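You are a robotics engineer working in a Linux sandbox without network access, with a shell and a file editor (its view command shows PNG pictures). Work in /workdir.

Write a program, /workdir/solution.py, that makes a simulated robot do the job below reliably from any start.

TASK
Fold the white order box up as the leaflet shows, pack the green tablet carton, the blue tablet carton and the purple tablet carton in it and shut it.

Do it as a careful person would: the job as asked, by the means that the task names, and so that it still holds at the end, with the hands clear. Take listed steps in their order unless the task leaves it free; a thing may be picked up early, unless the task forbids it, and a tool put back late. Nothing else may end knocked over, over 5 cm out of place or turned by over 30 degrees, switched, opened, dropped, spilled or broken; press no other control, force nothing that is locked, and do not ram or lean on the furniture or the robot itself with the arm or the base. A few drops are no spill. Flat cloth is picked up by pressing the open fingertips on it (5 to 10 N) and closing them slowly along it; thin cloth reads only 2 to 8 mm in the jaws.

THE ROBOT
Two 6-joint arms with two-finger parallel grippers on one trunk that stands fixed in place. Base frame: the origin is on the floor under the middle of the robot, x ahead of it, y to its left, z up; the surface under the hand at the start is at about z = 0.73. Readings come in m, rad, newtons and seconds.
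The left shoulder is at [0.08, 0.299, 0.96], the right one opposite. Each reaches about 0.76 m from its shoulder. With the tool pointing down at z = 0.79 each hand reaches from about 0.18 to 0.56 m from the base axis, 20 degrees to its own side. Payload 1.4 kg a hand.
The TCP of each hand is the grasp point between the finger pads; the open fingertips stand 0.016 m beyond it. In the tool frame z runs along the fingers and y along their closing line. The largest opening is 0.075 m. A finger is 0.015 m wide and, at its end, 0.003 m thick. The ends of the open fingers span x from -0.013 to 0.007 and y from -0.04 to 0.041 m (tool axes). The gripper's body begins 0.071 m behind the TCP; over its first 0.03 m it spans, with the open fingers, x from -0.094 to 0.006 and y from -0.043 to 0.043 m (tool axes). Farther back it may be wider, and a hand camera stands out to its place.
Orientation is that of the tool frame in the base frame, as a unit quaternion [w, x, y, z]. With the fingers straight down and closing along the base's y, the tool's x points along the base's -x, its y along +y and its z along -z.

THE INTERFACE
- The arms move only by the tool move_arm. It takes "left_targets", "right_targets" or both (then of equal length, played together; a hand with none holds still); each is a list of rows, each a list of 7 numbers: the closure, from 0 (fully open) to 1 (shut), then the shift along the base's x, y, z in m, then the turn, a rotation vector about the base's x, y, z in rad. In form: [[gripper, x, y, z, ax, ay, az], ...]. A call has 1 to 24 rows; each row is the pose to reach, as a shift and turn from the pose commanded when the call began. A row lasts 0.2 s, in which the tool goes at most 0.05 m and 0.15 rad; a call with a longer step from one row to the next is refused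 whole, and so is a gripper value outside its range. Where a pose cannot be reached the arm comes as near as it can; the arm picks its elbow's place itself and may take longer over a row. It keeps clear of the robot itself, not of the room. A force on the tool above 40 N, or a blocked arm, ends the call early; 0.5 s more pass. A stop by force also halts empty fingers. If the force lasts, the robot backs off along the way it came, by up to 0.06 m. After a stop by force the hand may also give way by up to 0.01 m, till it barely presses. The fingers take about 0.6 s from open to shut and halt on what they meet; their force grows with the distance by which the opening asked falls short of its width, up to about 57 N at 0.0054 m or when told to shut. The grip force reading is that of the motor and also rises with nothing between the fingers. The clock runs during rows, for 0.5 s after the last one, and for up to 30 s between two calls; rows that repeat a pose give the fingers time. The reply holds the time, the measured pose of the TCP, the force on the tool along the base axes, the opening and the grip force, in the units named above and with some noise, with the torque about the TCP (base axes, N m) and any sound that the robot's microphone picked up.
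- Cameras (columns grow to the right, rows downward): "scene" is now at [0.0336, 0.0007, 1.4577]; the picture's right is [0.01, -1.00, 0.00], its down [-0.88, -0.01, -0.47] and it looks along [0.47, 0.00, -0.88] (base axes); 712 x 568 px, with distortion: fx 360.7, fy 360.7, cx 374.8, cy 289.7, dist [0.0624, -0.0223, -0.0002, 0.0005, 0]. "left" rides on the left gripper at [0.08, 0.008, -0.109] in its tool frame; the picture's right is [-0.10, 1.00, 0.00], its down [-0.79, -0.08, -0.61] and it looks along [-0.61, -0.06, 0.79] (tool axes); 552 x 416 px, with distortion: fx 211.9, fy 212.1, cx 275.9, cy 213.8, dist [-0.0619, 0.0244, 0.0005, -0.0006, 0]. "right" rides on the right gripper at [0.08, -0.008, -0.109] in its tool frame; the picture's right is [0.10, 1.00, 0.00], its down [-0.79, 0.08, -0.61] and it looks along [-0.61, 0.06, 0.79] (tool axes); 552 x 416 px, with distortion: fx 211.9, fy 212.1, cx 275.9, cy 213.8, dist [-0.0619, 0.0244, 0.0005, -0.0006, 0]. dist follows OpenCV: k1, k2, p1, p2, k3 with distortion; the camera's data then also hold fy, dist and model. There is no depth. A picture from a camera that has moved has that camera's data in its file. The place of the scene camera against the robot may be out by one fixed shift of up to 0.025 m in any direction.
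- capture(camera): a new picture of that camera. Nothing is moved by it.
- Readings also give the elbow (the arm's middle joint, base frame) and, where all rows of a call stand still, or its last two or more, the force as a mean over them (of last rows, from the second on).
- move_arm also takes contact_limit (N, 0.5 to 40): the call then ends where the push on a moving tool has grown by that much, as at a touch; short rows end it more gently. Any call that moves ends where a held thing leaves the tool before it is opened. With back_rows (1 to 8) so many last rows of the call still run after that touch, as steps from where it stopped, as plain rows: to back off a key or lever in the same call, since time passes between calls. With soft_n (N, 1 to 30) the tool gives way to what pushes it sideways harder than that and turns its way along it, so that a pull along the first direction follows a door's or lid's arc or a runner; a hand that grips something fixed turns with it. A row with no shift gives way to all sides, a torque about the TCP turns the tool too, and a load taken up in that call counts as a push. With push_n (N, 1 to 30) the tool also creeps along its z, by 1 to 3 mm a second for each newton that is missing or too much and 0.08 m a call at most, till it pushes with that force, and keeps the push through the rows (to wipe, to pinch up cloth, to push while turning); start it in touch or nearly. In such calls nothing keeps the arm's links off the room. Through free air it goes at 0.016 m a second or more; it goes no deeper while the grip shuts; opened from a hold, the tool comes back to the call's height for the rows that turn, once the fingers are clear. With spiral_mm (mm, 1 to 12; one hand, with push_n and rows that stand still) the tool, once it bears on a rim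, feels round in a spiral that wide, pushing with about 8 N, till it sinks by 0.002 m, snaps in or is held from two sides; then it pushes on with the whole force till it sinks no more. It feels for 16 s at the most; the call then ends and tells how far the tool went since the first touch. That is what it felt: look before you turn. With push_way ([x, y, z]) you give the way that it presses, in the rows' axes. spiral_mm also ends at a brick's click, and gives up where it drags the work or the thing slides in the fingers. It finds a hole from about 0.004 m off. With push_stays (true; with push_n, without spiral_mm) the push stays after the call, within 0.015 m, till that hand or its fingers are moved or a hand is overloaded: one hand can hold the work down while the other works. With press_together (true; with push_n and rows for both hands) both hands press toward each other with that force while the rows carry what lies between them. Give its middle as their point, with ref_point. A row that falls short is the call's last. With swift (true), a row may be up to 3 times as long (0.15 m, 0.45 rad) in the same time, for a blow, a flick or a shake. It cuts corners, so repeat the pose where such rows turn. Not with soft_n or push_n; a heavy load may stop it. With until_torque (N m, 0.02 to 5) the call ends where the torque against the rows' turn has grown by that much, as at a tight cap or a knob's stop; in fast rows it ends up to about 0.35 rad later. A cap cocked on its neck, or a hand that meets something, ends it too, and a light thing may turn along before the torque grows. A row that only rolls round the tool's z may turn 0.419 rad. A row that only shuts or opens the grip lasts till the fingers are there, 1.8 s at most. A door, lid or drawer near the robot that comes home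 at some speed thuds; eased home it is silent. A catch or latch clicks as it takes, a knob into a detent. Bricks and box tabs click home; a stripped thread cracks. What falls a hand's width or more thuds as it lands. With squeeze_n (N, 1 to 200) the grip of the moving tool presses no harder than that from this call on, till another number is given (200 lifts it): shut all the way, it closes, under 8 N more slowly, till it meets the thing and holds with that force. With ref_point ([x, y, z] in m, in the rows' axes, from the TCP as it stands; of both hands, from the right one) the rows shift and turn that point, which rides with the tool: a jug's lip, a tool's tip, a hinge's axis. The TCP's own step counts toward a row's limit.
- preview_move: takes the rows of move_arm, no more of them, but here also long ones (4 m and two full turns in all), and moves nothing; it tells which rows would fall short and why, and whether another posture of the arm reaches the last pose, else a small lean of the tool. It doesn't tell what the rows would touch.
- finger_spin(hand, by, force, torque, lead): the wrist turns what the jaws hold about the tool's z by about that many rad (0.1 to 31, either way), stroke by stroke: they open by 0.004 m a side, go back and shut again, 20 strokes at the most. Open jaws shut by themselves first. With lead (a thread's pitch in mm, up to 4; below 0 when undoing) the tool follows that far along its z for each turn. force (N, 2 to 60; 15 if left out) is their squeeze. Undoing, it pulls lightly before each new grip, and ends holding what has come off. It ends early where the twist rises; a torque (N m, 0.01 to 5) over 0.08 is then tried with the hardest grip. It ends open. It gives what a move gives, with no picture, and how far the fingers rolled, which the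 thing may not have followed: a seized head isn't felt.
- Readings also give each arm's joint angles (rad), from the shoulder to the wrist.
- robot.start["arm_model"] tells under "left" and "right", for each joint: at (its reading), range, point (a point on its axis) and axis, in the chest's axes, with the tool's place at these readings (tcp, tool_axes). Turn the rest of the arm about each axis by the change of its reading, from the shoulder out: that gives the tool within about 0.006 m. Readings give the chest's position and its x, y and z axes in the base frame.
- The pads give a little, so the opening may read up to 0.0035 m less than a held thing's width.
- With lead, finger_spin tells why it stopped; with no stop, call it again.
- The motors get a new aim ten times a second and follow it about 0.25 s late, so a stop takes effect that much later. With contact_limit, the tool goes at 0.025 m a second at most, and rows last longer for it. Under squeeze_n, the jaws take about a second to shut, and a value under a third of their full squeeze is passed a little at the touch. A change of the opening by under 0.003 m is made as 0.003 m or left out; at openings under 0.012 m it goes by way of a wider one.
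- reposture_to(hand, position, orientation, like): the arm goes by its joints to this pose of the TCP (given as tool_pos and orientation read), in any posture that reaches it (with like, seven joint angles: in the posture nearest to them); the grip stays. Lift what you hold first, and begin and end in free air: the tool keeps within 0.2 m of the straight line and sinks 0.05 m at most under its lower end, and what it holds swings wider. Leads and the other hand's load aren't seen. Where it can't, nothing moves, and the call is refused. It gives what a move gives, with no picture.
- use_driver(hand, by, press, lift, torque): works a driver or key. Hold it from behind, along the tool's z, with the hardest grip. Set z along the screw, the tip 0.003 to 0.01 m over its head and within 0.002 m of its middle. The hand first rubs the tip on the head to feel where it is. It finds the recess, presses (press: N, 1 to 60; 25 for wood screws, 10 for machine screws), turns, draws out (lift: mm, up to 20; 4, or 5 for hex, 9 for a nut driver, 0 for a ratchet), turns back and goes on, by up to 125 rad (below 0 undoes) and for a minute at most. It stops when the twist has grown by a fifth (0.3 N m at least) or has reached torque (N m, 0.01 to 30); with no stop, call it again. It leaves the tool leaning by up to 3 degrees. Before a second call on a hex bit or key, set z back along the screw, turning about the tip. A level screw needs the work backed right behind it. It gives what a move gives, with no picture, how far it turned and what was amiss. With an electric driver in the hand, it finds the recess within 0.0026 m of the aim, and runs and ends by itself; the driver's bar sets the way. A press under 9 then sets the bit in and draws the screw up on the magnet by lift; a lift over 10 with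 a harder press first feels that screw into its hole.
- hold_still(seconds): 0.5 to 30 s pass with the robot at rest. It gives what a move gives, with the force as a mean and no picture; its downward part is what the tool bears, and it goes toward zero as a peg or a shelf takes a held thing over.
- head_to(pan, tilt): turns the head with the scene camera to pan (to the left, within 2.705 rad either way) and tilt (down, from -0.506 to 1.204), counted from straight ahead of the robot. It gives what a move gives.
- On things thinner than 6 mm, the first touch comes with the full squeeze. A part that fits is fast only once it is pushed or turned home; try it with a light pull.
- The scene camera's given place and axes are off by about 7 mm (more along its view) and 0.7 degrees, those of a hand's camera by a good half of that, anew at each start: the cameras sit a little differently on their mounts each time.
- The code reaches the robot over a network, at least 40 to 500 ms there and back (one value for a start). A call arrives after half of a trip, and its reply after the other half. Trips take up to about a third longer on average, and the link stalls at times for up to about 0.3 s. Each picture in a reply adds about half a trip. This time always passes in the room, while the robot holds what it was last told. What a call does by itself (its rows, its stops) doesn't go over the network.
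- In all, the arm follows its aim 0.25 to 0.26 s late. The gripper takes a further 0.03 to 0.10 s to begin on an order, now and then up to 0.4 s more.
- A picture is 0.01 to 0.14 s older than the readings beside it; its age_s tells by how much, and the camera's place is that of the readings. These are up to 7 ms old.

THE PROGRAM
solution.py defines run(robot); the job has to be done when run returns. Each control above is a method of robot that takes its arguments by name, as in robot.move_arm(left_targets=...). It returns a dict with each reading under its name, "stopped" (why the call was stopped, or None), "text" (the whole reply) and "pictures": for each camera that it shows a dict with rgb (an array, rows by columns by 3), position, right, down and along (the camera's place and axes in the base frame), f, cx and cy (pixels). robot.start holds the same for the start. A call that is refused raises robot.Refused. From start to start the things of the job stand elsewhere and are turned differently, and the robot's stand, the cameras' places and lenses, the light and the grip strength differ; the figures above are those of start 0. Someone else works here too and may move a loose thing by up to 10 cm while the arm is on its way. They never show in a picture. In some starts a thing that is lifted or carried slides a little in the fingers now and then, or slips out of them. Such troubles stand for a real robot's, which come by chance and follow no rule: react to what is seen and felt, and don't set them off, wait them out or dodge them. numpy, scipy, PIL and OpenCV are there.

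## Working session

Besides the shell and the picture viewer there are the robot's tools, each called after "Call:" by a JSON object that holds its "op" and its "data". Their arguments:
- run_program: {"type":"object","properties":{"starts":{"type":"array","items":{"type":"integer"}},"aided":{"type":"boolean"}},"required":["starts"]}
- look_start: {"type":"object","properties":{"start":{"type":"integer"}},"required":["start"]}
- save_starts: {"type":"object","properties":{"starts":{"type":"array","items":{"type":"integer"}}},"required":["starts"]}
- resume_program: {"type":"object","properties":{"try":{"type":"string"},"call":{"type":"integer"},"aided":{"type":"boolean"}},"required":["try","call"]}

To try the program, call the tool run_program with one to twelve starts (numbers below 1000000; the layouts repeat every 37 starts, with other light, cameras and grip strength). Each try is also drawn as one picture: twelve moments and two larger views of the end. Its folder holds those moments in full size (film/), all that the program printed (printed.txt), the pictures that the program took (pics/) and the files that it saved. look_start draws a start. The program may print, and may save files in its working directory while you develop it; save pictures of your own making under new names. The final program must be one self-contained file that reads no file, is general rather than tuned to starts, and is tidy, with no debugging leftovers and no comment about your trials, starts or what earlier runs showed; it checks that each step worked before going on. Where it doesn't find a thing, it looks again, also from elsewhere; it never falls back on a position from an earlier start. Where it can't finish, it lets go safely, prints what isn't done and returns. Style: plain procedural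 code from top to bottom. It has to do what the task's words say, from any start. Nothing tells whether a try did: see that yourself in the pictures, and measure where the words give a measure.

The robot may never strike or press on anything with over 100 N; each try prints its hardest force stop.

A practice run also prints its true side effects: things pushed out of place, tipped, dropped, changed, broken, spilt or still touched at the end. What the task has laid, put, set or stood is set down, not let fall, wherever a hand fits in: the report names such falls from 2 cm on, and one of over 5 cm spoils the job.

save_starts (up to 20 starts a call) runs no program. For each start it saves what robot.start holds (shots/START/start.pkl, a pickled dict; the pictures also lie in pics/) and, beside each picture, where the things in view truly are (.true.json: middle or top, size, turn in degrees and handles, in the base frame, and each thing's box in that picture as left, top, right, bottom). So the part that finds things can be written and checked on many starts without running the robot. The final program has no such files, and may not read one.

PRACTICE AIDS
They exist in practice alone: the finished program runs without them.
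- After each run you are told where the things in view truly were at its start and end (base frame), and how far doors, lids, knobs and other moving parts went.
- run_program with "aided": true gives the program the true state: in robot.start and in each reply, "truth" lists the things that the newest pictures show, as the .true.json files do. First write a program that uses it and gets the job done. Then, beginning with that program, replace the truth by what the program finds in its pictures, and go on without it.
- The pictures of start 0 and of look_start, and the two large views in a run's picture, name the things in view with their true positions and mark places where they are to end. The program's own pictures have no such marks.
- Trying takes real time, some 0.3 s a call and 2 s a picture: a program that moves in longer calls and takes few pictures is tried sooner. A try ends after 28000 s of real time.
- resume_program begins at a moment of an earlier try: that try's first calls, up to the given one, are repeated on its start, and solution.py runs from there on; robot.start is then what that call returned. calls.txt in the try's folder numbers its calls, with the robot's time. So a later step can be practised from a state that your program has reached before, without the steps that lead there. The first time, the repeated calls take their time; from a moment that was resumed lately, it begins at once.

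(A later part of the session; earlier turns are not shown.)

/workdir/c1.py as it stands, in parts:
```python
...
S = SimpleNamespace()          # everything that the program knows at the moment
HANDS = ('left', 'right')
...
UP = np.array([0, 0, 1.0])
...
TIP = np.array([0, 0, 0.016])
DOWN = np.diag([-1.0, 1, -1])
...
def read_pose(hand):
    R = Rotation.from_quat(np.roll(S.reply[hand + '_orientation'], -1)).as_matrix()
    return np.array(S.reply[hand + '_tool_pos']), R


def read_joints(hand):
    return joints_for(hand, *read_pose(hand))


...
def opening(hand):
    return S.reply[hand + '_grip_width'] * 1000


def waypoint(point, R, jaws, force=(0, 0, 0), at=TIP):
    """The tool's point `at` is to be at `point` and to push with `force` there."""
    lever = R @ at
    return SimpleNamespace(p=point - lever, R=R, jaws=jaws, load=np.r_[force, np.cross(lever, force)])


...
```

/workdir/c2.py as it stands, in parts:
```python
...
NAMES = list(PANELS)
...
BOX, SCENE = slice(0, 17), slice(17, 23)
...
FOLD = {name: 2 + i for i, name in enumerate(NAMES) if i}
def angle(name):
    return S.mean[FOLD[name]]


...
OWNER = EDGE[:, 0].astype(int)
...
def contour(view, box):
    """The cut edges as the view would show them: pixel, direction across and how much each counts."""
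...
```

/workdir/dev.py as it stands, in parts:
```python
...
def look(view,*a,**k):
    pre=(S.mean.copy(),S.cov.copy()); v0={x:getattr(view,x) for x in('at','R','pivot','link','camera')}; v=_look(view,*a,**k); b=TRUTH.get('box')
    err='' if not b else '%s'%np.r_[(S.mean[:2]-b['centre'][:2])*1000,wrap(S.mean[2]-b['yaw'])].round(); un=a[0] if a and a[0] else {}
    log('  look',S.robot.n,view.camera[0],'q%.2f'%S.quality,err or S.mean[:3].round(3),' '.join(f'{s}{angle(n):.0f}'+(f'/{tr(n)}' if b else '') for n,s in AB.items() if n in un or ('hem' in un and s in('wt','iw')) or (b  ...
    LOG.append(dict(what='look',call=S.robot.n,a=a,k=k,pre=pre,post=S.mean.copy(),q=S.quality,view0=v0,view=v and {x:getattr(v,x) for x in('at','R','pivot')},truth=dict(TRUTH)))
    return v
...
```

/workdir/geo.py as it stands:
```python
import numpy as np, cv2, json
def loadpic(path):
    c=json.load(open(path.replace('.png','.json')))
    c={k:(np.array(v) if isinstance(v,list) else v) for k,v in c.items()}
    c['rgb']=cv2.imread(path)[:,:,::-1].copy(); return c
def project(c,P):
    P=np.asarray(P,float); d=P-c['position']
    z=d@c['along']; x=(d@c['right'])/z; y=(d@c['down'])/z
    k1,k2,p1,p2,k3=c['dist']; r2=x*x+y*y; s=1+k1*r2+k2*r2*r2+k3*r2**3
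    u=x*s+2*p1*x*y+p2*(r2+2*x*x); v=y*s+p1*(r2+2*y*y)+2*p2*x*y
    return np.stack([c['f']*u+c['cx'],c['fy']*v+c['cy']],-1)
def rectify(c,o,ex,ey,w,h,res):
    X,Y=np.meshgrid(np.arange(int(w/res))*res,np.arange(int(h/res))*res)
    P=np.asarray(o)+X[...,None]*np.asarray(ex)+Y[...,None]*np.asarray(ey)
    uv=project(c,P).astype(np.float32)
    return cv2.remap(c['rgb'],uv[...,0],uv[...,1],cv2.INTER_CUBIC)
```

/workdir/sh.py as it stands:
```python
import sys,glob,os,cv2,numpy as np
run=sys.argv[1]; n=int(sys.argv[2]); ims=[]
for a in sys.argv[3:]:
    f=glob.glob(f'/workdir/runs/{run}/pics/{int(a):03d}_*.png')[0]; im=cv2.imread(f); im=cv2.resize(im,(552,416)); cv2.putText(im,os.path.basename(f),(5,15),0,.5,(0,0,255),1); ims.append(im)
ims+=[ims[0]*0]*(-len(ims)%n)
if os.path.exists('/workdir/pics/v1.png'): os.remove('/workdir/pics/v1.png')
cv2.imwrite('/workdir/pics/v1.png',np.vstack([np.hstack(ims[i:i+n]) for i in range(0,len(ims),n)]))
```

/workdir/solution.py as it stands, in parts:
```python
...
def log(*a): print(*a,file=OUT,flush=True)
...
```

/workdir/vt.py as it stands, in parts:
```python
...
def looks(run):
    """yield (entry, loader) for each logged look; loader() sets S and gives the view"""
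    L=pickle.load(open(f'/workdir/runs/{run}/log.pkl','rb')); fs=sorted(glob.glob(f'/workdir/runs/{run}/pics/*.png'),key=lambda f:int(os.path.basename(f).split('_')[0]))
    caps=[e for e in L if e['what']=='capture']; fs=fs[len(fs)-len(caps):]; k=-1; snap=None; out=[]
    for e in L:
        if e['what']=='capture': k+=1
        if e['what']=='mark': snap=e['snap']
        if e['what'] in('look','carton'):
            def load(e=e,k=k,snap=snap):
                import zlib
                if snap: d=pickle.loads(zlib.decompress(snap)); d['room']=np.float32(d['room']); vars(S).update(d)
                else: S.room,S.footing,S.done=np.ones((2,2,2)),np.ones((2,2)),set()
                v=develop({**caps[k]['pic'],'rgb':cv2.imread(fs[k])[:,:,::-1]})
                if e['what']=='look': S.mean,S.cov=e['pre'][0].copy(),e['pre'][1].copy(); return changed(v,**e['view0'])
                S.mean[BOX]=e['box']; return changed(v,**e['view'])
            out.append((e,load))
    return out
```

```bash
cd /workdir && sed -n '/^# -* .*lid/,$p' c5.py | tail -n 260
```

```text
# ---------------------------------------------------------------- the lid, with one hand holding the box down

LID = [FOLD['back wall'], FOLD['lid']]
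# The lid's fold and the flap's bend, the push and the pinch, and where the two fingertips are on lid and flap:
# bending the flap in while its edge is high over the front wall, the same with its edge on that wall, and going in.
BEND_HIGH = ((146, 60, 2, 0.5, 55, 24), (147, 75, 2, 2, 55, 25), (148, 88, 2, 3, 55, 25), (150, 99, 2.5, 3.5, 55, 24),
             (153, 108, 3, 4, 56, 23))
BEND_LOW = ((156, 50, 1, 0, 58, 22), (157, 66, 1, 1, 58, 27), (157, 82, 1, 3, 58, 27), (157, 98, 1.5, 4, 58, 26),
            (157, 112, 2, 5, 56, 24))
ENTER = ((158, 110, 4, 4.5, 56, 22), (163, 110, 5, 4.5, 56, 19), (168, 106, 6, 4, 56, 16))


def lid_fold():
    return S.mean[LID].sum()


def weigh_path(box, side):
    """The way of the holding hand over the front wall onto the middle carton."""
    frame = crease_frame(box, (10 * side, -10), (0, -1), side)
    return [straddle(frame, back * sind(40), 20 + back * cosd(40) + up, -40, 0, force=(0, -push))
            for back, up, push in ((70, 12, 0), (2, 8, 0), (0, 0, 0), (0, 0, 13))]


def stop_path(box, side, further=0):
    """The way of the holding hand onto the top of the front wall."""
    frame = crease_frame(box, (22 * side, further - 52), (0, -1), side)
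    return [straddle(frame, r, z, -55, 0, force=(0, -push)) for r, z, push in ((30, 75, 0), (1, 60, 0), (0, 46, 0), (0, 46, 16))]


def wing_pose(box, side, fold, jaws, above=0, pull=0):
    """The jaws round a standing wing (1 right), with the back wall folded by so much."""
    frame = crease_frame(box, (side * 81, 56.5 + 104 * cosd(fold) - 21 * sind(fold)), (side, 0), side)
    w = straddle(frame, 0, 104 * sind(fold) + 21 * cosd(fold) - 10 + above, 0, jaws)
    return waypoint(w.p, w.R, jaws, pull * (cosd(fold) * UP - sind(fold) * frame.along), ORIGIN)


def on_lid(fold, far, off=0):
    """The point `far` mm along the lid's outside and `off` mm from it, in the plane across the back wall's foot.

    `fold` is the angle of lid and back wall together; the wall goes first.
    """
    wall, off = min(fold - np.clip(angle('lid'), 0, 56), 90), off + 1.5
    return np.array([41 * cosd(wall) + far * cosd(fold) + off * sind(fold),
                     1.5 + 41 * sind(wall) + far * sind(fold) - off * cosd(fold)])


def on_flap(fold, bend, far):
    return on_lid(fold, 103, -1.5) + [far * cosd(fold + bend) + 1.5 * sind(fold + bend),
                                      far * sind(fold + bend) - 1.5 * cosd(fold + bend)]


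def lid_frame(box, side):
    return crease_frame(box, (0, 56.5), (0, 1), -side)


def against(fold, push):
    return -push * sind(fold), push * cosd(fold)


def scoop_pose(box, side, fold, push=0, off=0, far=72):
    """The open jaws round the lid's ridge, the outer fingertip behind the lid."""
    return straddle(lid_frame(box, side), *on_lid(fold, far, off), np.interp(fold, (45, 90, 120), (-58, -45, -42)), 70, 1,
                    against(fold + np.interp(fold, (60, 100), (0, 25)), push))


def ridge_pose(box, side, fold, bend, push, pinch, far, deep, slack=0):
    """One fingertip pushes behind the lid's ridge, `far` mm along it, and the other `deep` mm down the flap."""
    rear = on_lid(fold, far, slack)
    line = rear - on_flap(fold, bend, deep)
    rear[0] += np.interp(bend + fold, (210, 235), (0, 3.6))       # the back wall gives way a little
    return straddle(lid_frame(box, side), *rear, np.degrees(np.arctan2(line[1], line[0])), np.linalg.norm(line), 1,
                    np.add(against(fold, push), against(fold + bend, pinch)), 0)


def press_pose(box, side, fold, push, off=0, far=50, tilt=-18, jaws=OPEN):
    return straddle(lid_frame(box, side), *on_lid(fold, far, off), tilt, jaws, 1, against(fold, push))


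def has_sprung():
    return S.sprung[1] > 20


def lid_outline(holder, side):
    holding, working = stop_path(ORIGIN, side)[::3], [ridge_pose(ORIGIN, side, *step) for step in BEND_HIGH[::3] + ENTER[1:]]
    if has_sprung():
        working += [press_pose(ORIGIN, side, lid_fold(), 4, 10, 10, -45, 0)]
    else:
        holding += weigh_path(ORIGIN, side)[::3]
        working += [wing_pose(ORIGIN, side, fold, 30, 30) for fold in (0, 40, 72)]
        working += [scoop_pose(ORIGIN, side, *step) for step in ((33, 0, 12, 130), (33,), (100, 3))]
    return {holder: holding, other(holder): working + [press_pose(ORIGIN, side, 180, 14)]}


def lid_ways():
    return [way('lid', None, (holder, side), lid_outline(holder, side), 90 + 90 * side)
            for holder, side in (('left', 1), ('right', -1))]


def lift_lid(hand, side):
    """Crease the back wall by lifting the lid by one wing, so that a finger fits under it."""
    approach(hand, wing_pose(S.mean[BOX], side, 0, OPEN, 50))
    box = S.mean[:3].copy()
    go(hand, wing_pose(box, side, 0, 30, 50), wing_pose(box, side, 0, 30), free=True)
    fold = 40 * (1 < grip(hand, wing_pose(box, side, 0, 0), 20) < 8)
    if fold:
        go(hand, *[wing_pose(box, side, up, 0, pull=2.5) for up in range(12, 73, 12)])
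        wait(6)
        go(hand, wing_pose(box, side, 55, 0), wing_pose(box, side, fold, 0))
    go(hand, *[wing_pose(box, side, fold, 30)] * 3, wing_pose(box, side, fold, 30, 50),
       wing_pose(box, side, fold, OPEN, 50), squeeze_n=200)
    see_box(hand, {'back wall': (0, 70)})


def hold_front_wall(hand, box, side):
    """Set the holding fingertips on the front wall; where they slip off it, try a little more to the other side."""
    further = 0
    for _ in range(3):
        path = stop_path(box, side, further)
        go(hand, path[1], free=True)
        settle(hand)
        go(hand, *path[2:], step=0.005)
        outside, height = fingertip(hand, front_frame(box, side), 0) + [4, 0]
        note('stop', round(outside), round(height))  #dev
        if height > 30:
            return path
        further += 5 * np.sign(outside)
        slipped = changed(path[2], p=pose(hand)[0])
        go(hand, slipped, raised(slipped, 0.065 - height / 1000))
    raise Halted


def swing_lid(holder, side):
    """Swing the lid over from where it lies, and bring the holding hand to the front wall."""
    worker = other(holder)
    weigh = hold_down(holder, lambda box: weigh_path(box, side))
    S.tried.add('lid')
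    for _ in range(2):
        if lid_fold() < 22:
            lift_lid(worker, side)
    box, fold = S.mean[:3].copy(), lid_fold()
    if fold < 22:
        raise Halted
    S.sprung = (45, 15)
    travel(worker, scoop_pose(box, side, fold, 0, 12, 130))
    go(worker, scoop_pose(box, side, fold, 0, 10), free=True)
    go(worker, *[scoop_pose(box, side, up, 2) for up in range(50, 101, 10) if up > fold])
    follow(worker, [scoop_pose(box, side, 112, 3), scoop_pose(box, side, 120, 3),
                    ridge_pose(box, side, 124, 60, 1, 2, 70, 14, 4)], 3)
    note('over', lid_truth())  #dev

    # With the lid kept down from above, rather than from behind, the box stays put while the holder moves on.
    go(holder, weigh[2])
    go(holder, raised(weigh[0], -0.007), stop_path(box, side)[0], free=True)
    stop = hold_front_wall(holder, box, side)
    go(worker, ridge_pose(box, side, 135, 58, 2.5, 0.5, 66, 16))
    return stop


def swing_lid_again(holder, side):
    """A lid that has sprung open folds too soon and sets its wings on the ears, so it is pushed close to its hinge."""
    worker = other(holder)
    rest(worker)
    approach(holder, changed(stop_path(S.mean[BOX], side)[0], jaws=OPEN))
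    S.tried.add('lid')
    box, fold = S.mean[:3].copy(), min(lid_fold(), 140)
    go(holder, *[stop_path(box, side)[0]] * 2, free=True)
    stop = hold_front_wall(holder, box, side)
    travel(worker, press_pose(box, side, fold, 0, 45, 60, -45, 0))
    go(worker, press_pose(box, side, fold, 0, 12, 10, -45, 0), free=True)
    go(worker, *[press_pose(box, side, up, 4, 0, 10, -45, 0) for up in np.linspace(fold, 148, 5)], step=0.008)
    note('hinge', lid_truth())  #dev
    go(worker, press_pose(box, side, 148, 3, 0, 20, -42, 70), press_pose(box, side, 148, 2, 0, 55, -35, 70), step=0.008)
    return stop


def steer_flap(hand, box, side):
    """Bend the flap in while the lid comes down; tells whether it went down inside the front wall."""
    for steps in (BEND_HIGH, BEND_LOW, BEND_HIGH):
        short = follow(hand, [ridge_pose(box, side, *step) for step in steps + ENTER], 3)
        note('steered', round(short * 1000), (fingertip(hand, lid_frame(box, side), -1) + [56.5, 0]).round(), lid_truth())  #dev
        if short < 0.007:
            go(hand, ridge_pose(box, side, 171, 90, 9, 0, 50, 8), press_pose(box, side, 177, 9))
            note('down', round(fingertip(hand, lid_frame(box, side), 1)[1]))  #dev
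            if fingertip(hand, lid_frame(box, side), 1)[1] < 47.5:
                return True
    return False


def tuck_lid(holder, side):
    """Swing the lid over, steer its flap into the box and press it home."""
    worker = other(holder)
    stop = (swing_lid_again if has_sprung() else swing_lid)(holder, side)
    box = S.mean[:3].copy()
    S.sprung = np.maximum(S.sprung, (52, 40))
    if steer_flap(worker, box, side):
        S.sprung = (55, 56)
        go(worker, press_pose(box, side, 180, 14))
        go(holder, stop[2], raised(stop[0], -0.02), stop[0])
        wait(8)
        note('pressed', lid_truth())  #dev
        go(worker, press_pose(box, side, 180, 0), press_pose(box, side, 180, 0, 70))
    else:
        expect(LID, S.sprung, 8)
        go(worker, ridge_pose(box, side, 135, 62, 2, 0, 70, 16), scoop_pose(box, side, 115, 2),
           *[scoop_pose(box, side, lid_fold(), 0, 15, far) for far in (72, 130)])
        go(holder, stop[2], stop[0])


def cartons_show(view):
    """Whether the blue or the purple band shows where the box is."""
    points = ground_grid(S.mean, 0.18, 0.003) + (CARD + CARTON_TOP) * UP
    colour = sample(np.log(view.rgb), project(view, points))
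    colour -= colour.mean(-1, keepdims=True)
    colour -= np.median(colour[45:76, 45:76], (0, 1))
    free = visible(view, points) & (look_up(S.room, points) > 0.02) & (look_up(S.footing, points) > 0)
    hues = np.array([BANDS[name] - np.mean(BANDS[name]) for name in ('blue', 'purple')])
    like = np.linalg.norm(colour[..., None, :] - hues, axis=-1) < 0.5 * np.linalg.norm(hues, axis=1)
    S.quality = ndimage.binary_opening(like.any(-1) & free, np.ones((2, 2))).sum()  #dev
    return ndimage.binary_opening(like.any(-1) & free, np.ones((2, 2))).sum() > 20


def shut_box():
    """Tuck the lid in, take the hands off and tell whether it stays shut: if it springs open, the cartons show."""
    if 'lid' not in S.tried:
        tuck_lid(*bring(lid_ways()).arguments)
    expect(LID, S.sprung, 10)
    loosen(0.01, 3)
    rest(*HANDS)
    view = picture('scene')
    is_open = cartons_show(view)
    note('bands', S.quality)  #dev
    expect(LID + [FOLD['lid flap']], (*S.sprung, 56) if is_open else (87, 95, 83), 10 if is_open else 3)
    view = look(view, {'back wall': (0, 70)} if is_open else None, least=0.62) or find_box()
    if is_open:
        S.tried.discard('lid')
    return not is_open and not cartons_show(view)
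```

```bash
cd /workdir && awk '/look 837/{on=1} on' runs/099_start341/log.txt | sed -E 's/ +/ /g' | grep -vE '^ [0-9]+ \[[^]]*\] $' | cut -c1-110 | head -70; sed -n '/^def follow/,/^def /p;/^def fold_flap/,/^def /p;/^def flap_ways/,/^def /p' c5.py
```

```text
 look 837 l q0.66 [ -5. -13. 2.] lid44/24 Lw91/79 fl65/77
 stop 2 39
 hinge bw76 lid24 fl77 [ -3. -14. 0.]
 0 [ 5. -14.] bw91 lid44 fl92 [-17. -24. 27.]
 4 [-16. -18.] bw92 lid44 fl77 [-17. -31. 0.]
 steered 41 [-21. 83.] bw92 lid44 fl77 [-17. -32. 0.]
 0 [-41. -3.] bw92 lid44 fl77 [-17. -35. 2.]
 4 [-11. 1.] bw91 lid44 fl80 [-18. -66. 0.]
 steered 17 [-23. 54.] bw91 lid44 fl81 [-18. -66. 0.]
 0 [ 5. -8.] bw91 lid39 fl78 [-16. -65. 1.]
 4 [-7. 0.] bw91 lid40 fl75 [-16. -65. 0.]
 steered 19 [-21. 51.] bw91 lid40 fl76 [-15. -65. 0.]
 bands 153
 look 936 s q0.66 [-2. -4. 0.] wt81/94 iw98/85 bw46/51 lid36/24 Lw91/80 fl55/77
 plan lid=24 18 [ 0.35 -0.05 -184.78] legs 1
 leg left front wall. 1 [ 0.35 -0.05 -184.78]
 look 940 l q0.43 [-2. -4. 0.] wt81/94 iw98/85 lid36/24 Lw91/80 fl55/77
 look 944 s q0.63 [-1. -1. 1.] wt81/94 iw98/85 lid35/24 Lw91/80 fl56/77
 plan lid=24 18 [ 0.35 -0.05 -184.34] legs 1
 leg left front wall. 1 [ 0.35 -0.05 -184.34]
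 look 948 l q0.49 [-2. -1. 1.] wt81/94 iw98/85 bw44/51 lid35/24 Lw91/80 fl63/77
 grip 9.0
 look 956 l q0.53 [-3. 2. -0.] wt81/92 iw98/87 lid33/24 Lw90/80 fl65/77
 way ('left', 1) [0.24]
 look 959 l q0.64 [-4. 1. 1.] wt81/92 iw98/87 lid32/24 Lw90/80 fl68/77
 stop 1 43
 hinge bw91 lid29 fl77 [-4. 1. 0.]
 0 [ 3. -14.] bw92 lid44 fl103 [ -5. -18. 35.]
 !! 983 follow stopped in row 1 (right hand): the force on the tool passed its limit at 40 N (the reading []
 bands 254
 look 991 s q0.73 [-4. -1. 0.] wt81/94 iw98/86 bw43/65 lid36/28 Lw89/79 fl58/77
 plan lid=28 17 [ 0.36 -0.06 -184.51] legs 1
 leg left front wall. 1 [ 0.36 -0.06 -184.51]
 look 995 l q0.41 [-4. -1. 0.] wt81/94 iw98/86 bw43/50 lid36/24 Lw89/79 fl58/77
 look 999 s q0.67 [-3. 0. 0.] wt81/94 iw98/86 bw42/50 lid36/24 Lw89/79 fl59/77
 plan lid=24 17 [ 0.36 -0.06 -184.56] legs 1
 leg left front wall. 1 [ 0.36 -0.06 -184.56]
 look 1003 l q0.49 [-3. 0. 0.] wt81/94 iw98/86 bw43/50 lid36/24 Lw89/79 fl59/77
 grip 9.0
 look 1011 l q0.56 [-3. 1. 0.] wt81/92 iw98/87 lid35/24 Lw88/79 fl59/77
 way ('left', 1) [0.24]
 look 1014 l q0.61 [-3. -0. 0.] wt81/92 iw98/87 lid35/24 Lw88/79 fl60/77
 stop 1 43
 hinge bw91 lid26 fl77 [-3. -0. 0.]
 0 [ 3. -14.] bw91 lid44 fl93 [ -7. -20. 31.]
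 4 [-36. -6.] bw92 lid44 fl77 [ -6. -22. 0.]
 steered 46 [ 2. 69.] bw92 lid44 fl77 [ -6. -23. 0.]
 0 [-50. -2.] bw92 lid44 fl77 [ -5. -26. 1.]
 4 [-33. -13.] bw92 lid44 fl77 [ -5. -28. 0.]
 steered 44 [ 1. 66.] bw92 lid44 fl77 [ -6. -28. 0.]
 0 [-8. -2.] bw92 lid44 fl78 [ -6. -46. 9.]
 4 [-14. -1.] bw91 lid44 fl77 [ -7. -51. 0.]
 steered 26 [-20. 65.] bw91 lid44 fl77 [ -7. -51. 0.]
 bands 303
 look 1112 s q0.73 [-4. -3. 1.] wt81/94 iw98/85 bw46/51 lid35/24 Lw88/79 fl57/76
 plan lid=24 16 [ 0.35 -0.05 -182.42] legs 1
 leg left front wall. 1 [ 0.35 -0.05 -182.42]
 look 1116 l q0.51 [-4. -2. 0.] wt81/94 iw97/85 lid32/24 Lw88/79 fl57/76
 grip 9.0
 look 1124 l q0.55 [-3. 0. -0.] wt81/92 iw97/87 lid31/24 Lw88/79 fl58/76
 way ('left', 1) [0.25]
 look 1127 l q0.61 [-4. -0. 0.] wt80/92 iw97/87 lid32/24 Lw88/79 fl60/76
 stop 0 43
 hinge bw91 lid26 fl76 [-4. -0. 0.]
 0 [ 2. -15.] bw91 lid44 fl106 [ -6. -19. 37.]
 4 [-36. -8.] bw92 lid44 fl77 [ -5. -21. 0.]
 steered 46 [ 0. 71.] bw92 lid44 fl77 [ -5. -22. 0.]
 0 [-49. -3.] bw92 lid44 fl77 [ -5. -26. 0.]
 4 [-37. -9.] bw92 lid44 fl77 [ -5. -27. 0.]
 steered 44 [ 3. 64.] bw92 lid44 fl77 [ -5. -27. 0.]
def flap_ways(*names):
    return [way(name, fold_flap, (hand, name, facing), flap_outline(hand, name, facing))
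            for name in names for hand in HANDS for facing in (1, -1)]


def pinch_flap(hand, name, facing):
def fold_flap(hand, name, facing):
    approach(hand, over_flap(S.mean[BOX], name, facing), {name: (0, 105)} if name in S.tried else None)
    S.tried.add(name)
    for stroke in range(6):
        try:
            over = pinch_flap(hand, name, facing)
        except Halted:
            over = False
            let_go(hand)
            loosen(0.012, 5)
        loosen(0.006, 2)
        go(hand, over_flap(S.mean[BOX], name, facing), free=True)
        see_box(hand, {name: (0, 105 if over else min(angle(name) + 75, 105))})
        if over and angle(name) > FLAPS[name][5]:
            return True
        place = S.mean[None, :3]
        if stroke and angle(name) < 8 or ease(flap_outline(hand, name, facing), place) < ENOUGH or from_edge(place) < -0.005:
            break
    return False


# ---------------------------------------------------------------- the ears

def ear_name(end, which):
def follow(hand, path, tries=1):
    """Go through the waypoints one by one, each time adding what the soft arm lacked before.

    Each is gone to up to `tries` times while the hand is off it. Gives how far off the last one it stays.
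    """
    offset = np.zeros(3)
    for w in path:
        for _ in range(tries):
            go(hand, changed(w, p=w.p + offset), step=0.012)
            short = w.p - pose(hand)[0]
            offset = np.clip(offset + 0.45 * short, -0.012, 0.012)
            if np.linalg.norm(short) < 0.0025:
                break
            S.last_q[hand] = read_joints(hand)
        i = [w is x for x in path].index(True); note(i, (short @ about(UP, S.mean[2]) * 1000).round()[1:], (lid_truth() if i in (0, 4) else '') if S.packed else front_truth())  #dev
    return np.linalg.norm(short)


def raise_front(hand, side):
```

```bash
cd /workdir && python3 - <<'EOF'
from vt import *
L=pickle.load(open('runs/099_start341/log.pkl','rb'))
for e in L:
    if e['what']=='move_arm' and (548<=e['call']<=575):
        S.reply=e; h=[k[:-8] for k in e['args'] if 'targets' in k][0]; p,R=read_pose(h)
        print(e['call'],h[0],len(e['args'][h+'_targets']),(p+R@TIP).round(3),'w%d'%opening(h),np.round(e[h+'_contact_force']).astype(int),R[:,0].round(2),read_joints(h).round(2),np.round(e['box']['centre'],3),e['box']['yaw'],(e['stopped'] or '')[:40])
EOF
ls runs/099_start341/pics | grep png | awk -F_ '$1>=590 && $1<=660' | tr '\n' ' '
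```

```text
549 r 3 [ 0.267 -0.466  0.76 ] w59 [1 0 1] [0.05 1.   0.08] [-0.8   0.49  2.12  0.64 -0.01  0.82] [ 0.512 -0.178  0.732] 91.0 
550 r 1 [ 0.263 -0.466  0.759] w59 [ 2 -1 -1] [0.06 1.   0.07] [-0.8   0.49  2.12  0.64  0.01  0.83] [ 0.512 -0.178  0.732] 91.0 
551 r 1 [ 0.264 -0.466  0.76 ] w59 [ 1  0 -1] [0.05 1.   0.08] [-0.8   0.49  2.12  0.64  0.    0.82] [ 0.512 -0.178  0.732] 91.0 
552 r 4 [ 0.268 -0.469  0.738] w59 [0 0 1] [0.05 1.   0.06] [-0.8   0.55  2.14  0.53 -0.    0.81] [ 0.512 -0.178  0.732] 91.0 
553 r 1 [ 0.268 -0.468  0.736] w38 [0 1 0] [0.05 1.   0.07] [-0.8   0.56  2.14  0.53 -0.01  0.81] [ 0.512 -0.178  0.732] 91.0 
555 r 2 [ 0.27  -0.47   0.766] w38 [ 0  0 -1] [0.05 1.   0.06] [-0.8   0.47  2.11  0.64 -0.    0.81] [ 0.512 -0.178  0.732] 91.0 
556 r 24 [ 0.406 -0.296  0.82 ] w38 [-3  0 -1] [-0.63  0.77  0.08] [-0.08  0.61  1.63  1.   -0.01  0.8 ] [ 0.512 -0.178  0.732] 91.0 
557 r 16 [ 0.497 -0.183  0.787] w38 [0 0 0] [-0.99  0.02  0.13] [ 0.23  1.32  0.45  1.5  -0.01  0.25] [ 0.512 -0.178  0.732] 91.0 
558 r 1 [ 0.515 -0.183  0.798] w38 [3 0 1] [-1.    0.03  0.05] [0.23 1.29 0.44 1.46 0.   0.26] [ 0.512 -0.178  0.732] 91.0 
559 r 1 [ 0.508 -0.182  0.798] w38 [ 2  0 -1] [-1.    0.03  0.08] [ 0.23  1.3   0.44  1.49 -0.    0.26] [ 0.512 -0.178  0.732] 91.0 
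562 r 2 [ 0.517 -0.178  0.796] w38 [-1  0  0] [-1.    0.04  0.04] [ 0.23  1.29  0.45  1.44 -0.01  0.27] [ 0.512 -0.178  0.732] 91.0 
563 r 1 [ 0.524 -0.176  0.795] w38 [-2  0 -1] [-1.    0.04  0.01] [ 0.23  1.27  0.48  1.39 -0.01  0.27] [ 0.512 -0.178  0.732] 91.0 
564 r 1 [ 0.52  -0.18   0.799] w38 [0 0 0] [-1.    0.04  0.03] [ 0.23  1.29  0.44  1.44 -0.01  0.26] [ 0.512 -0.178  0.732] 91.0 
567 r 24 [ 0.286 -0.32   0.79 ] w38 [-2  0  0] [-0.12  0.99  0.03] [-0.26  0.24  2.33  0.68  0.01  1.19] [ 0.464 -0.216  0.732] 80.0 stopped in row 24 (right hand): the arm 
568 r 7 [ 0.293 -0.326  0.743] w38 [0 0 1] [-0.12  0.99  0.02] [-0.27  0.4   2.36  0.47  0.02  1.18] [ 0.464 -0.216  0.732] 80.0 
569 r 4 [ 0.306 -0.33   0.798] w63 [ 0  1 -1] [-0.13  0.99 -0.01] [-0.27  0.22  2.29  0.66  0.02  1.18] [ 0.464 -0.216  0.732] 80.0 
570 r 11 [ 0.152 -0.486  0.983] w74 [-1  0  0] [-0.26  0.96 -0.01] [-1.14 -0.09  1.83  1.39 -0.    0.16] [ 0.464 -0.216  0.732] 80.0 
573 r 24 [ 0.491 -0.181  0.825] w74 [0 0 0] [-0.24  0.97  0.03] [ 0.16  0.66  1.51  0.85 -0.04  1.49] [ 0.464 -0.216  0.732] 80.0 
574 r 1 [ 0.492 -0.181  0.797] w74 [0 0 0] [-0.24  0.97  0.03] [ 0.16  0.71  1.56  0.75 -0.04  1.49] [ 0.464 -0.216  0.732] 80.0 
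592_right.png 600_right.png 603_right.png 616_right.png 621_right.png 628_scene.png 632_right.png 635_right.png 644_right.png 647_right.png 656_right.png 
```

```bash
cd /workdir && python3 - <<'EOF'
from vt import *
L=pickle.load(open('runs/099_start341/log.pkl','rb'))
M={e['call']:e for e in L if e['what']=='move_arm'}
for c in (556,557,567):
    rows=np.array(M[c]['args']['right_targets']); print(c,round(M[c]['t'],1),[tuple((r[1:4]*1000).round().astype(int).tolist()) for r in rows[1::2]])
print(M[567]['text'][:600], M[564]['t'])
for e in L:
    if e['what']=='look' and 525<e['call']<580: print(e['call'],e['post'][:3].round(3),e['post'][3:17].round(),np.degrees(e['post'][35:41]).round(1),np.round(e['truth']['box']['centre'],3))
    if e['what']=='mark' and e['tag']==6:
        import zlib; d=pickle.loads(zlib.decompress(e['snap'])); print(d['cartons'])
EOF
sed -n '/^FLAPS/,/^def flap_ways/p' c5.py | head -40; python3 sh.py 099_start341 3 592 600 603 616 621 628
```

```text
556 1087.5 [(-2, 23, 11), (2, 49, 37), (9, 81, 34), (2, 117, 33), (-11, 141, 0), (2, 148, 10), (22, 149, 25), (47, 150, 33), (71, 154, 39), (94, 159, 44), (116, 167, 44), (137, 176, 45)]
557 1091.7 [(19, 11, -1), (37, 24, -1), (53, 38, -1), (66, 54, -1), (78, 70, -6), (87, 87, -15), (94, 105, -19), (97, 113, -23)]
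567 1108.5 [(5, -11, 0), (-6, -31, 4), (-19, -50, 13), (-35, -68, 17), (-53, -84, 16), (-72, -99, 16), (-94, -112, 16), (-117, -123, 15), (-141, -132, 9), (-166, -138, 3), (-192, -142, 2), (-219, -144, -9)]
t: 1108.5
left_tool_pos: [0.1203, 0.5023, 0.9974]
left_orientation: [0.025, -0.545, 0.838, 0.036]
left_contact_force: [0.0, -0.1, 0.5]
left_ft_torque: [-0.03, -0.01, -0.02]
left_grip_width: 0.0749
left_grasp_force: 0.0
left_joint angles: [-1.243, -0.14, 0.0, 1.876, 1.323, 1.597, -0.089]
left_elbow: [0.0548, 0.284, 1.2209]
right_tool_pos: [0.2876, -0.3206, 0.806]
right_orientation: [-0.044, 0.663, 0.747, -0.026]
right_contact_force: [-2.2, 0.1, -0.1]
right_ft_torque: [0.03, 0.0, -0.02]
right_grip_width: 0.0387
right_grasp_force: 23.2
right_joint angles: [-0.265, 0.239, 0.0, 2.328, 0.679, 1.578, 1099.9
534 [   0.509   -0.177 -268.702] [90. 91. 89. 89. 90. 92. 89. 80. 97.  0.  0. 91. 98. 65.] [ 0.3  0.7 -0.1 -6.8 -0.  -2.7] [ 0.512 -0.178  0.732]
{'green': array([ 0.248, -0.518, 91.   ]), 'blue': array([  0.296,  -0.603, 121.   ]), 'purple': array([  0.0947,  -0.4893, -33.    ])}
561 [   0.515   -0.175 -269.042] [90. 91. 89. 89. 92. 92. 88. 81. 98.  0.  0. 90. 97. 64.] [ 0.2  0.9 -0.7 -6.3 -0.  -2.7] [ 0.512 -0.178  0.732]
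566 [   0.53    -0.173 -269.203] [90. 90. 89. 89. 92. 92. 88. 81. 98.  0.  0. 91. 97. 64.] [ 0.2  0.9 -0.8 -6.3 -0.  -2.7] [ 0.512 -0.178  0.732]
576 [   0.459   -0.211 -279.234] [90. 90. 89. 89. 92. 92. 88. 81. 98.  0.  0. 91. 97. 64.] [ 0.2  0.9 -0.8 -6.3 -0.  -2.7] [ 0.464 -0.216  0.732]
579 [   0.462   -0.21  -279.4  ] [89. 90. 89. 89. 92. 91. 88. 81. 98.  0.  0. 91. 97. 64.] [ 0.2  1.  -0.9 -6.2 -0.  -2.7] [ 0.464 -0.216  0.732]
FLAPS = {
    'right side': ((86.5, 0), (1, 0), 40.7, 150, 8, 72),
    'left side': ((-86.5, 0), (-1, 0), 40.7, 150, 8, 72),
    'wall top': ((0, -101), (0, -1), 41.2, 105, 0, 42),
    'right lid wing': ((82, 159), (1, 0), 33, 180, 0, 89),
    'left lid wing': ((-82, 159), (-1, 0), 33, 180, 0, 89),
    'lid flap': ((0, 200.6), (0, 1), 32.7, 111, 0, 54),
}
PRESS = 17.0


def flap_frame(box, name, facing):
    (x, y), way = FLAPS[name][:2]
    return crease_frame(box, (x + 18 * facing * (name == 'wall top'), y), way, facing)


def over_flap(box, name, facing):
    return straddle(flap_frame(box, name, facing), 10, 62, 0, OPEN)


def flap_outline(hand, name, facing):
    frame = flap_frame(ORIGIN, name, facing)
    return {hand: [over_flap(ORIGIN, name, facing)] + [straddle(frame, -33, 3, tilt, jaws, -1, (-4, -PRESS))
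                                                       for tilt, jaws in ((0, OPEN), (40, 55), (40, 20))]}


def flap_ways(*names):
```

View /workdir/pics/v1.png

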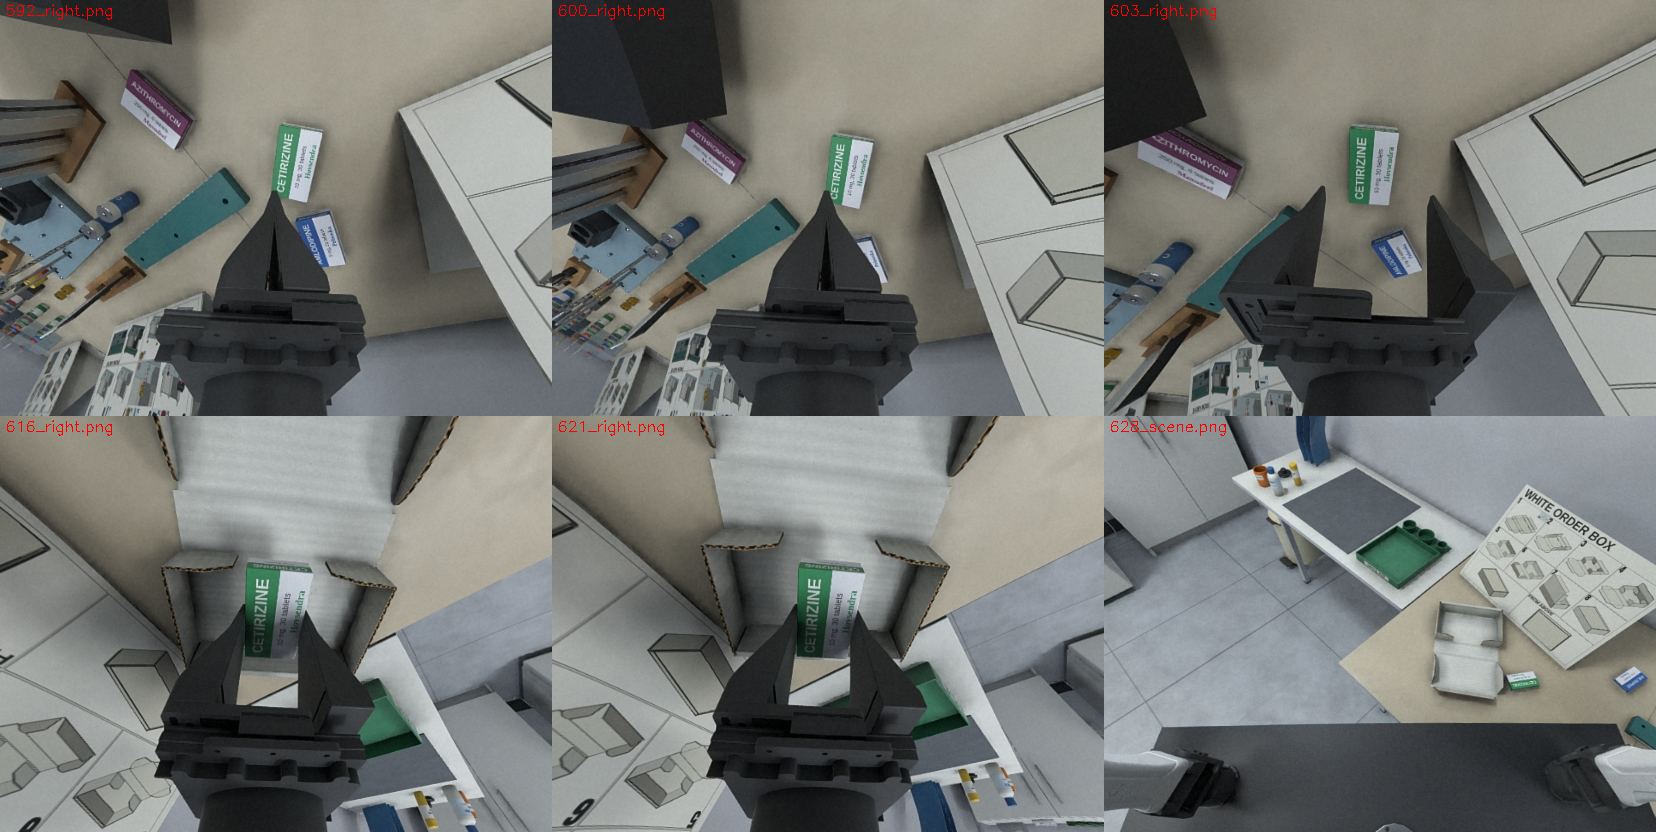

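```bash
cd /workdir && grep -h "MARK 7" runs/0[7-9]*/log.txt | grep -oE 'Rw[0-9]+ Lw[0-9]+' | sed 's/[RL]w//g' | tr ' ' '\n' | sort -n | uniq -c | tr '\n' ';' | sed 's/  */ /g'; echo; cat > twing.py <<'EOF'
from vt import *
def note(*a): pass
W=('right lid wing','left lid wing')
for run in sys.argv[1:]:
    L=pickle.load(open(f'runs/{run}/log.pkl','rb')); marks={e['tag']:e['call'] for e in L if e['what']=='mark'}
    if 7 not in marks: continue
    ls=[(e,l) for e,l in looks(run) if e['what']=='look']
    pick=[x for x in ls if x[0]['call']<=marks[7]][-1:]+[x for x in ls if x[0]['call']>marks[7] and not x[0]['a']][:4]
    out=[]
    for e,load in pick:
        if e['truth']['back wall']['now']>5: break
        v=load(); S.aim={h:waypoint(UP,DOWN,0) for h in HANDS}; pose=lambda h:(UP,DOWN)
        r=look(v,{w:(60,111) for w in W})
        c=contour(r or v,S.mean[BOX]); vis=[c.weight[OWNER==NAMES.index(w)].sum() for w in W]
        out.append(v.camera[0]+' '+' '.join(f"{angle(w)-e['truth'][w]['now']:+.0f}({n:.0f},{np.sqrt(S.cov[FOLD[w],FOLD[w]]):.0f})" for w,n in zip(W,vis)))
    print(run,[round(e['truth'][w]['now']) for w in W],' | '.join(out),flush=True)
EOF
(python3 twing.py 099_start341 099_start156 099_start179 099_start220 099_start230 > o1.txt &  python3 twing.py 099_start250 099_start267 099_start378 099_start415 099_start5013 > o2.txt; wait); cat o1.txt o2.txt; sed -n '/^def hold_down/,/^def /p' c5.py
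```

```text
 1 79; 1 84; 1 86; 1 87; 2 88; 1 90; 2 91; 5 92; 7 93; 8 94; 11 95; 17 96; 22 97; 33 98; 8 99; 4 100; 4 101; 2 102;
def hold_down(hand, path_at):
    """Set the shut fingers down along the path that path_at gives for the box, and leave them pressing."""
    rest(other(hand))
    approach(hand, changed(path_at(S.mean[BOX])[0], jaws=OPEN))
    path = path_at(S.mean[BOX])
    go(hand, path[0], path[0], path[1], free=True)
    go(hand, *path[2:], step=0.005)
    loosen(0.002, 0.7)
    return path


def front_frame(box, side):Traceback (most recent call last):
  File "/workdir/twing.py", line 13, in <module>
    r=look(v,{w:(60,111) for w in W})
  File "/workdir/c2.py", line 386, in look
    return believe(view, result) if result.quality > least else None
           ~~~~~~~^^^^^^^^^^^^^^
  File "/workdir/c2.py", line 350, in believe
    p, R = pose(view.camera)
           ~~~~^^^^^^^^^^^^^
  File "/workdir/c1.py", line 175, in pose
    return true_pose(hand, read_joints(hand))[:2]
                           ~~~~~~~~~~~^^^^^^
  File "/workdir/c1.py", line 152, in read_joints
    return joints_for(hand, *read_pose(hand))
                             ~~~~~~~~~^^^^^^
  File "/workdir/c1.py", line 147, in read_pose
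    R = Rotation.from_quat(np.roll(S.reply[hand + '_orientation'], -1)).as_matrix()
                                   ^^^^^^^
AttributeError: 'types.SimpleNamespace' object has no attribute 'reply'
Traceback (most recent call last):
  File "/workdir/twing.py", line 13, in <module>
    r=look(v,{w:(60,111) for w in W})
  File "/workdir/c2.py", line 386, in look
    return believe(view, result) if result.quality > least else None
           ~~~~~~~^^^^^^^^^^^^^^
  File "/workdir/c2.py", line 350, in believe
    p, R = pose(view.camera)
           ~~~~^^^^^^^^^^^^^
  File "/workdir/c1.py", line 175, in pose
    return true_pose(hand, read_joints(hand))[:2]
                           ~~~~~~~~~~~^^^^^^
  File "/workdir/c1.py", line 152, in read_joints
    return joints_for(hand, *read_pose(hand))
                             ~~~~~~~~~^^^^^^
  File "/workdir/c1.py", line 147, in read_pose
    R = Rotation.from_quat(np.roll(S.reply[hand + '_orientation'], -1)).as_matrix()
                                   ^^^^^^^
AttributeError: 'types.SimpleNamespace' object has no attribute 'reply'
```

```bash
cd /workdir && sed -i 's/^def note.*/def note(*a): pass\nimport vt; vt.pose=lambda h:(UP,DOWN)/' twing.py && (python3 twing.py 099_start341 099_start156 099_start179 099_start220 099_start230 > o1.txt &  python3 twing.py 099_start250 099_start267 099_start378 099_start415 099_start5013 > o2.txt; wait); cat o1.txt o2.txt; for f in runs/0[7-9]*/log.txt; do l=$(grep "MARK 7" $f | grep -E 'w(7|8)[0-9] .*fl' | grep -oE 'Rw[0-9]+ Lw[0-9]+' | grep -E 'w[78]'); [ -n "$l" ] && echo $f $l $(grep -c "bands" $f) $(grep END $f); done
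```

```text
099_start341 [89, 79] r +2(6,3) +4(7,4)
099_start156 [98, 97] r +2(10,3) +5(7,4)
099_start179 [95, 98] r +1(2,29) +4(25,2)
099_start220 [98, 98] r -1(2,28) +3(26,2)
099_start230 [98, 95] r +2(11,2) +7(8,4)
099_start250 [98, 98] r +4(10,3) +4(6,5)
099_start267 [98, 101] r -10(7,4) +2(1,30)
099_start378 [84, 94] r +13(5,9) +4(19,2)
099_start415 [97, 92] r +2(9,3) +3(7,4)
099_start5013 [98, 87] r +1(0,30) +0(26,2)
runs/078_start111/log.txt Rw96 Lw88 1 END 1464.0 Rs90 Ls90 Rfe90 Lfe90 Rbe90 Lbe89 fw89 wt91 iw90 bw87 lid96 Rw93 Lw88 fl81
runs/078_start118/log.txt Rw98 Lw86 1 END 1275.5 Rs90 Ls90 Rfe90 Lfe90 Rbe90 Lbe89 fw89 wt88 iw92 bw87 lid94 Rw90 Lw87 fl84
runs/080_start146/log.txt Rw96 Lw88 2 END 1362.0 Rs89 Ls89 Rfe90 Lfe90 Rbe87 Lbe86 fw89 wt91 iw88 bw50 lid49 Rw91 Lw87 fl68
runs/099_start341/log.txt Rw94 Lw79 6 END 2400.2 Rs90 Ls90 Rfe90 Lfe90 Rbe103 Lbe103 fw91 wt94 iw85 bw91 lid44 Rw89 Lw79 fl82
runs/099_start378/log.txt Rw84 Lw94 1 END 1311.6 Rs90 Ls90 Rfe90 Lfe90 Rbe89 Lbe88 fw89 wt83 iw96 bw87 lid96 Rw87 Lw92 fl83
runs/099_start5013/log.txt Rw98 Lw87 1 END 1193.7 Rs90 Ls90 Rfe90 Lfe90 Rbe88 Lbe89 fw89 wt89 iw92 bw87 lid96 Rw96 Lw87 fl82
```

```bash
cd /workdir && sed -i "s/and not x\[0\]\['a'\]\]\[:4\]/][:5]/" twing.py && (python3 twing.py 099_start341 099_start156 099_start179 099_start220 099_start230 > o1.txt &  python3 twing.py 099_start250 099_start267 099_start378 099_start415 099_start5013 > o2.txt; wait); cat o1.txt o2.txt; python3 - <<'EOF'
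import pickle,glob,numpy as np
for r in ('099_start378','099_start5013','078_start118','080_start146','099_start415'):
    L=pickle.load(open(f'runs/{r}/log.pkl','rb')); last=None; out=[]
    for e in L:
        if e['what']=='mark': out.append(f"M{e['tag']}")
        if e['what']=='capture':
            w=(e['tr']['right lid wing'],e['tr']['left lid wing'])
            if last and max(abs(np.subtract(w,last)))>2: out.append(f"{e['call']}:{w}")
            last=w
    print(r,' '.join(out[5:]))
EOF
```

```text
099_start341 [89, 79] r +2(6,3) +4(7,4) | r -1(5,9) +17(0,30) | r -3(7,5) +17(0,30) | l +6(25,2) +8(17,5) | r +2(21,2) +2(33,2)
099_start156 [90, 97] r +2(10,3) +5(7,4) | l +7(22,3) +5(12,3) | l +2(18,3) +4(12,3) | l +7(23,2) +4(21,3) | r +2(26,2) +1(32,1)
099_start179 [90, 98] r +1(2,29) +4(25,2) | r +5(1,28) +1(0,30) | r +8(5,7) +1(0,30) | l +4(24,2) +5(21,3) | r +1(26,2) +2(32,1)
099_start220 [98, 90] r -1(2,28) +3(26,2) | l +3(32,2) +1(6,2) | l +4(28,2) +1(7,3) | r +5(21,3) +2(24,2) | l +2(32,1) -0(26,1)
099_start230 [90, 95] r +2(11,2) +7(8,4) | r +4(6,5) +3(0,30) | r +10(7,5) +3(0,30) | l +4(24,2) +4(21,3) | r -1(21,2) +2(32,1)
099_start250 [98, 90] r +4(10,3) +4(6,5) | l +2(2,29) +9(6,5) | l +9(7,4) +8(7,6) | r +3(21,3) +1(23,2) | l +2(31,1) -0(26,1)
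099_start267 [90, 101] r -10(7,4) +2(1,30) | r +1(3,4) +3(32,2) | r +2(6,4) +4(33,2) | l +6(24,2) +6(21,3) | r +0(26,2) +3(31,1)
099_start378 [84, 94] r +13(5,9) +4(19,2) | r +5(5,5) +3(0,30) | r +5(7,4) +3(0,30) | l +3(24,2) +7(21,3) | r +1(26,1) +3(32,1)
099_start415 [90, 92] r +2(9,3) +3(7,4) | r +1(0,30) +2(0,30) | r +9(6,6) +2(0,30) | l +5(25,2) +5(16,4) | r +3(26,2) +2(32,1)
099_start5013 [98, 87] r +1(0,30) +0(26,2) | l +5(28,2) +3(5,4) | l +0(32,2) +10(8,3) | r +5(21,4) +6(22,2) | l +4(31,1) +4(26,1)
099_start378 M5 466:(0, 30) 481:(0, 94) 495:(19, 94) 513:(84, 94) M6 M7 714:(87, 94) M8
099_start5013 M5 370:(25, 0) 386:(82, 0) 402:(98, 0) 431:(98, 28) 447:(98, 87) M6 M7 M8
078_start118 M5 525:(31, 0) 541:(98, 0) 556:(98, 23) 572:(98, 86) M6 M7 698:(90, 86) M8
080_start146 M5 409:(0, 28) 427:(0, 88) 456:(57, 88) 471:(96, 88) M6 M7
099_start415 M5 458:(0, 20) 474:(0, 92) 501:(29, 92) 517:(97, 92) M6 M7 710:(90, 92) M8
```

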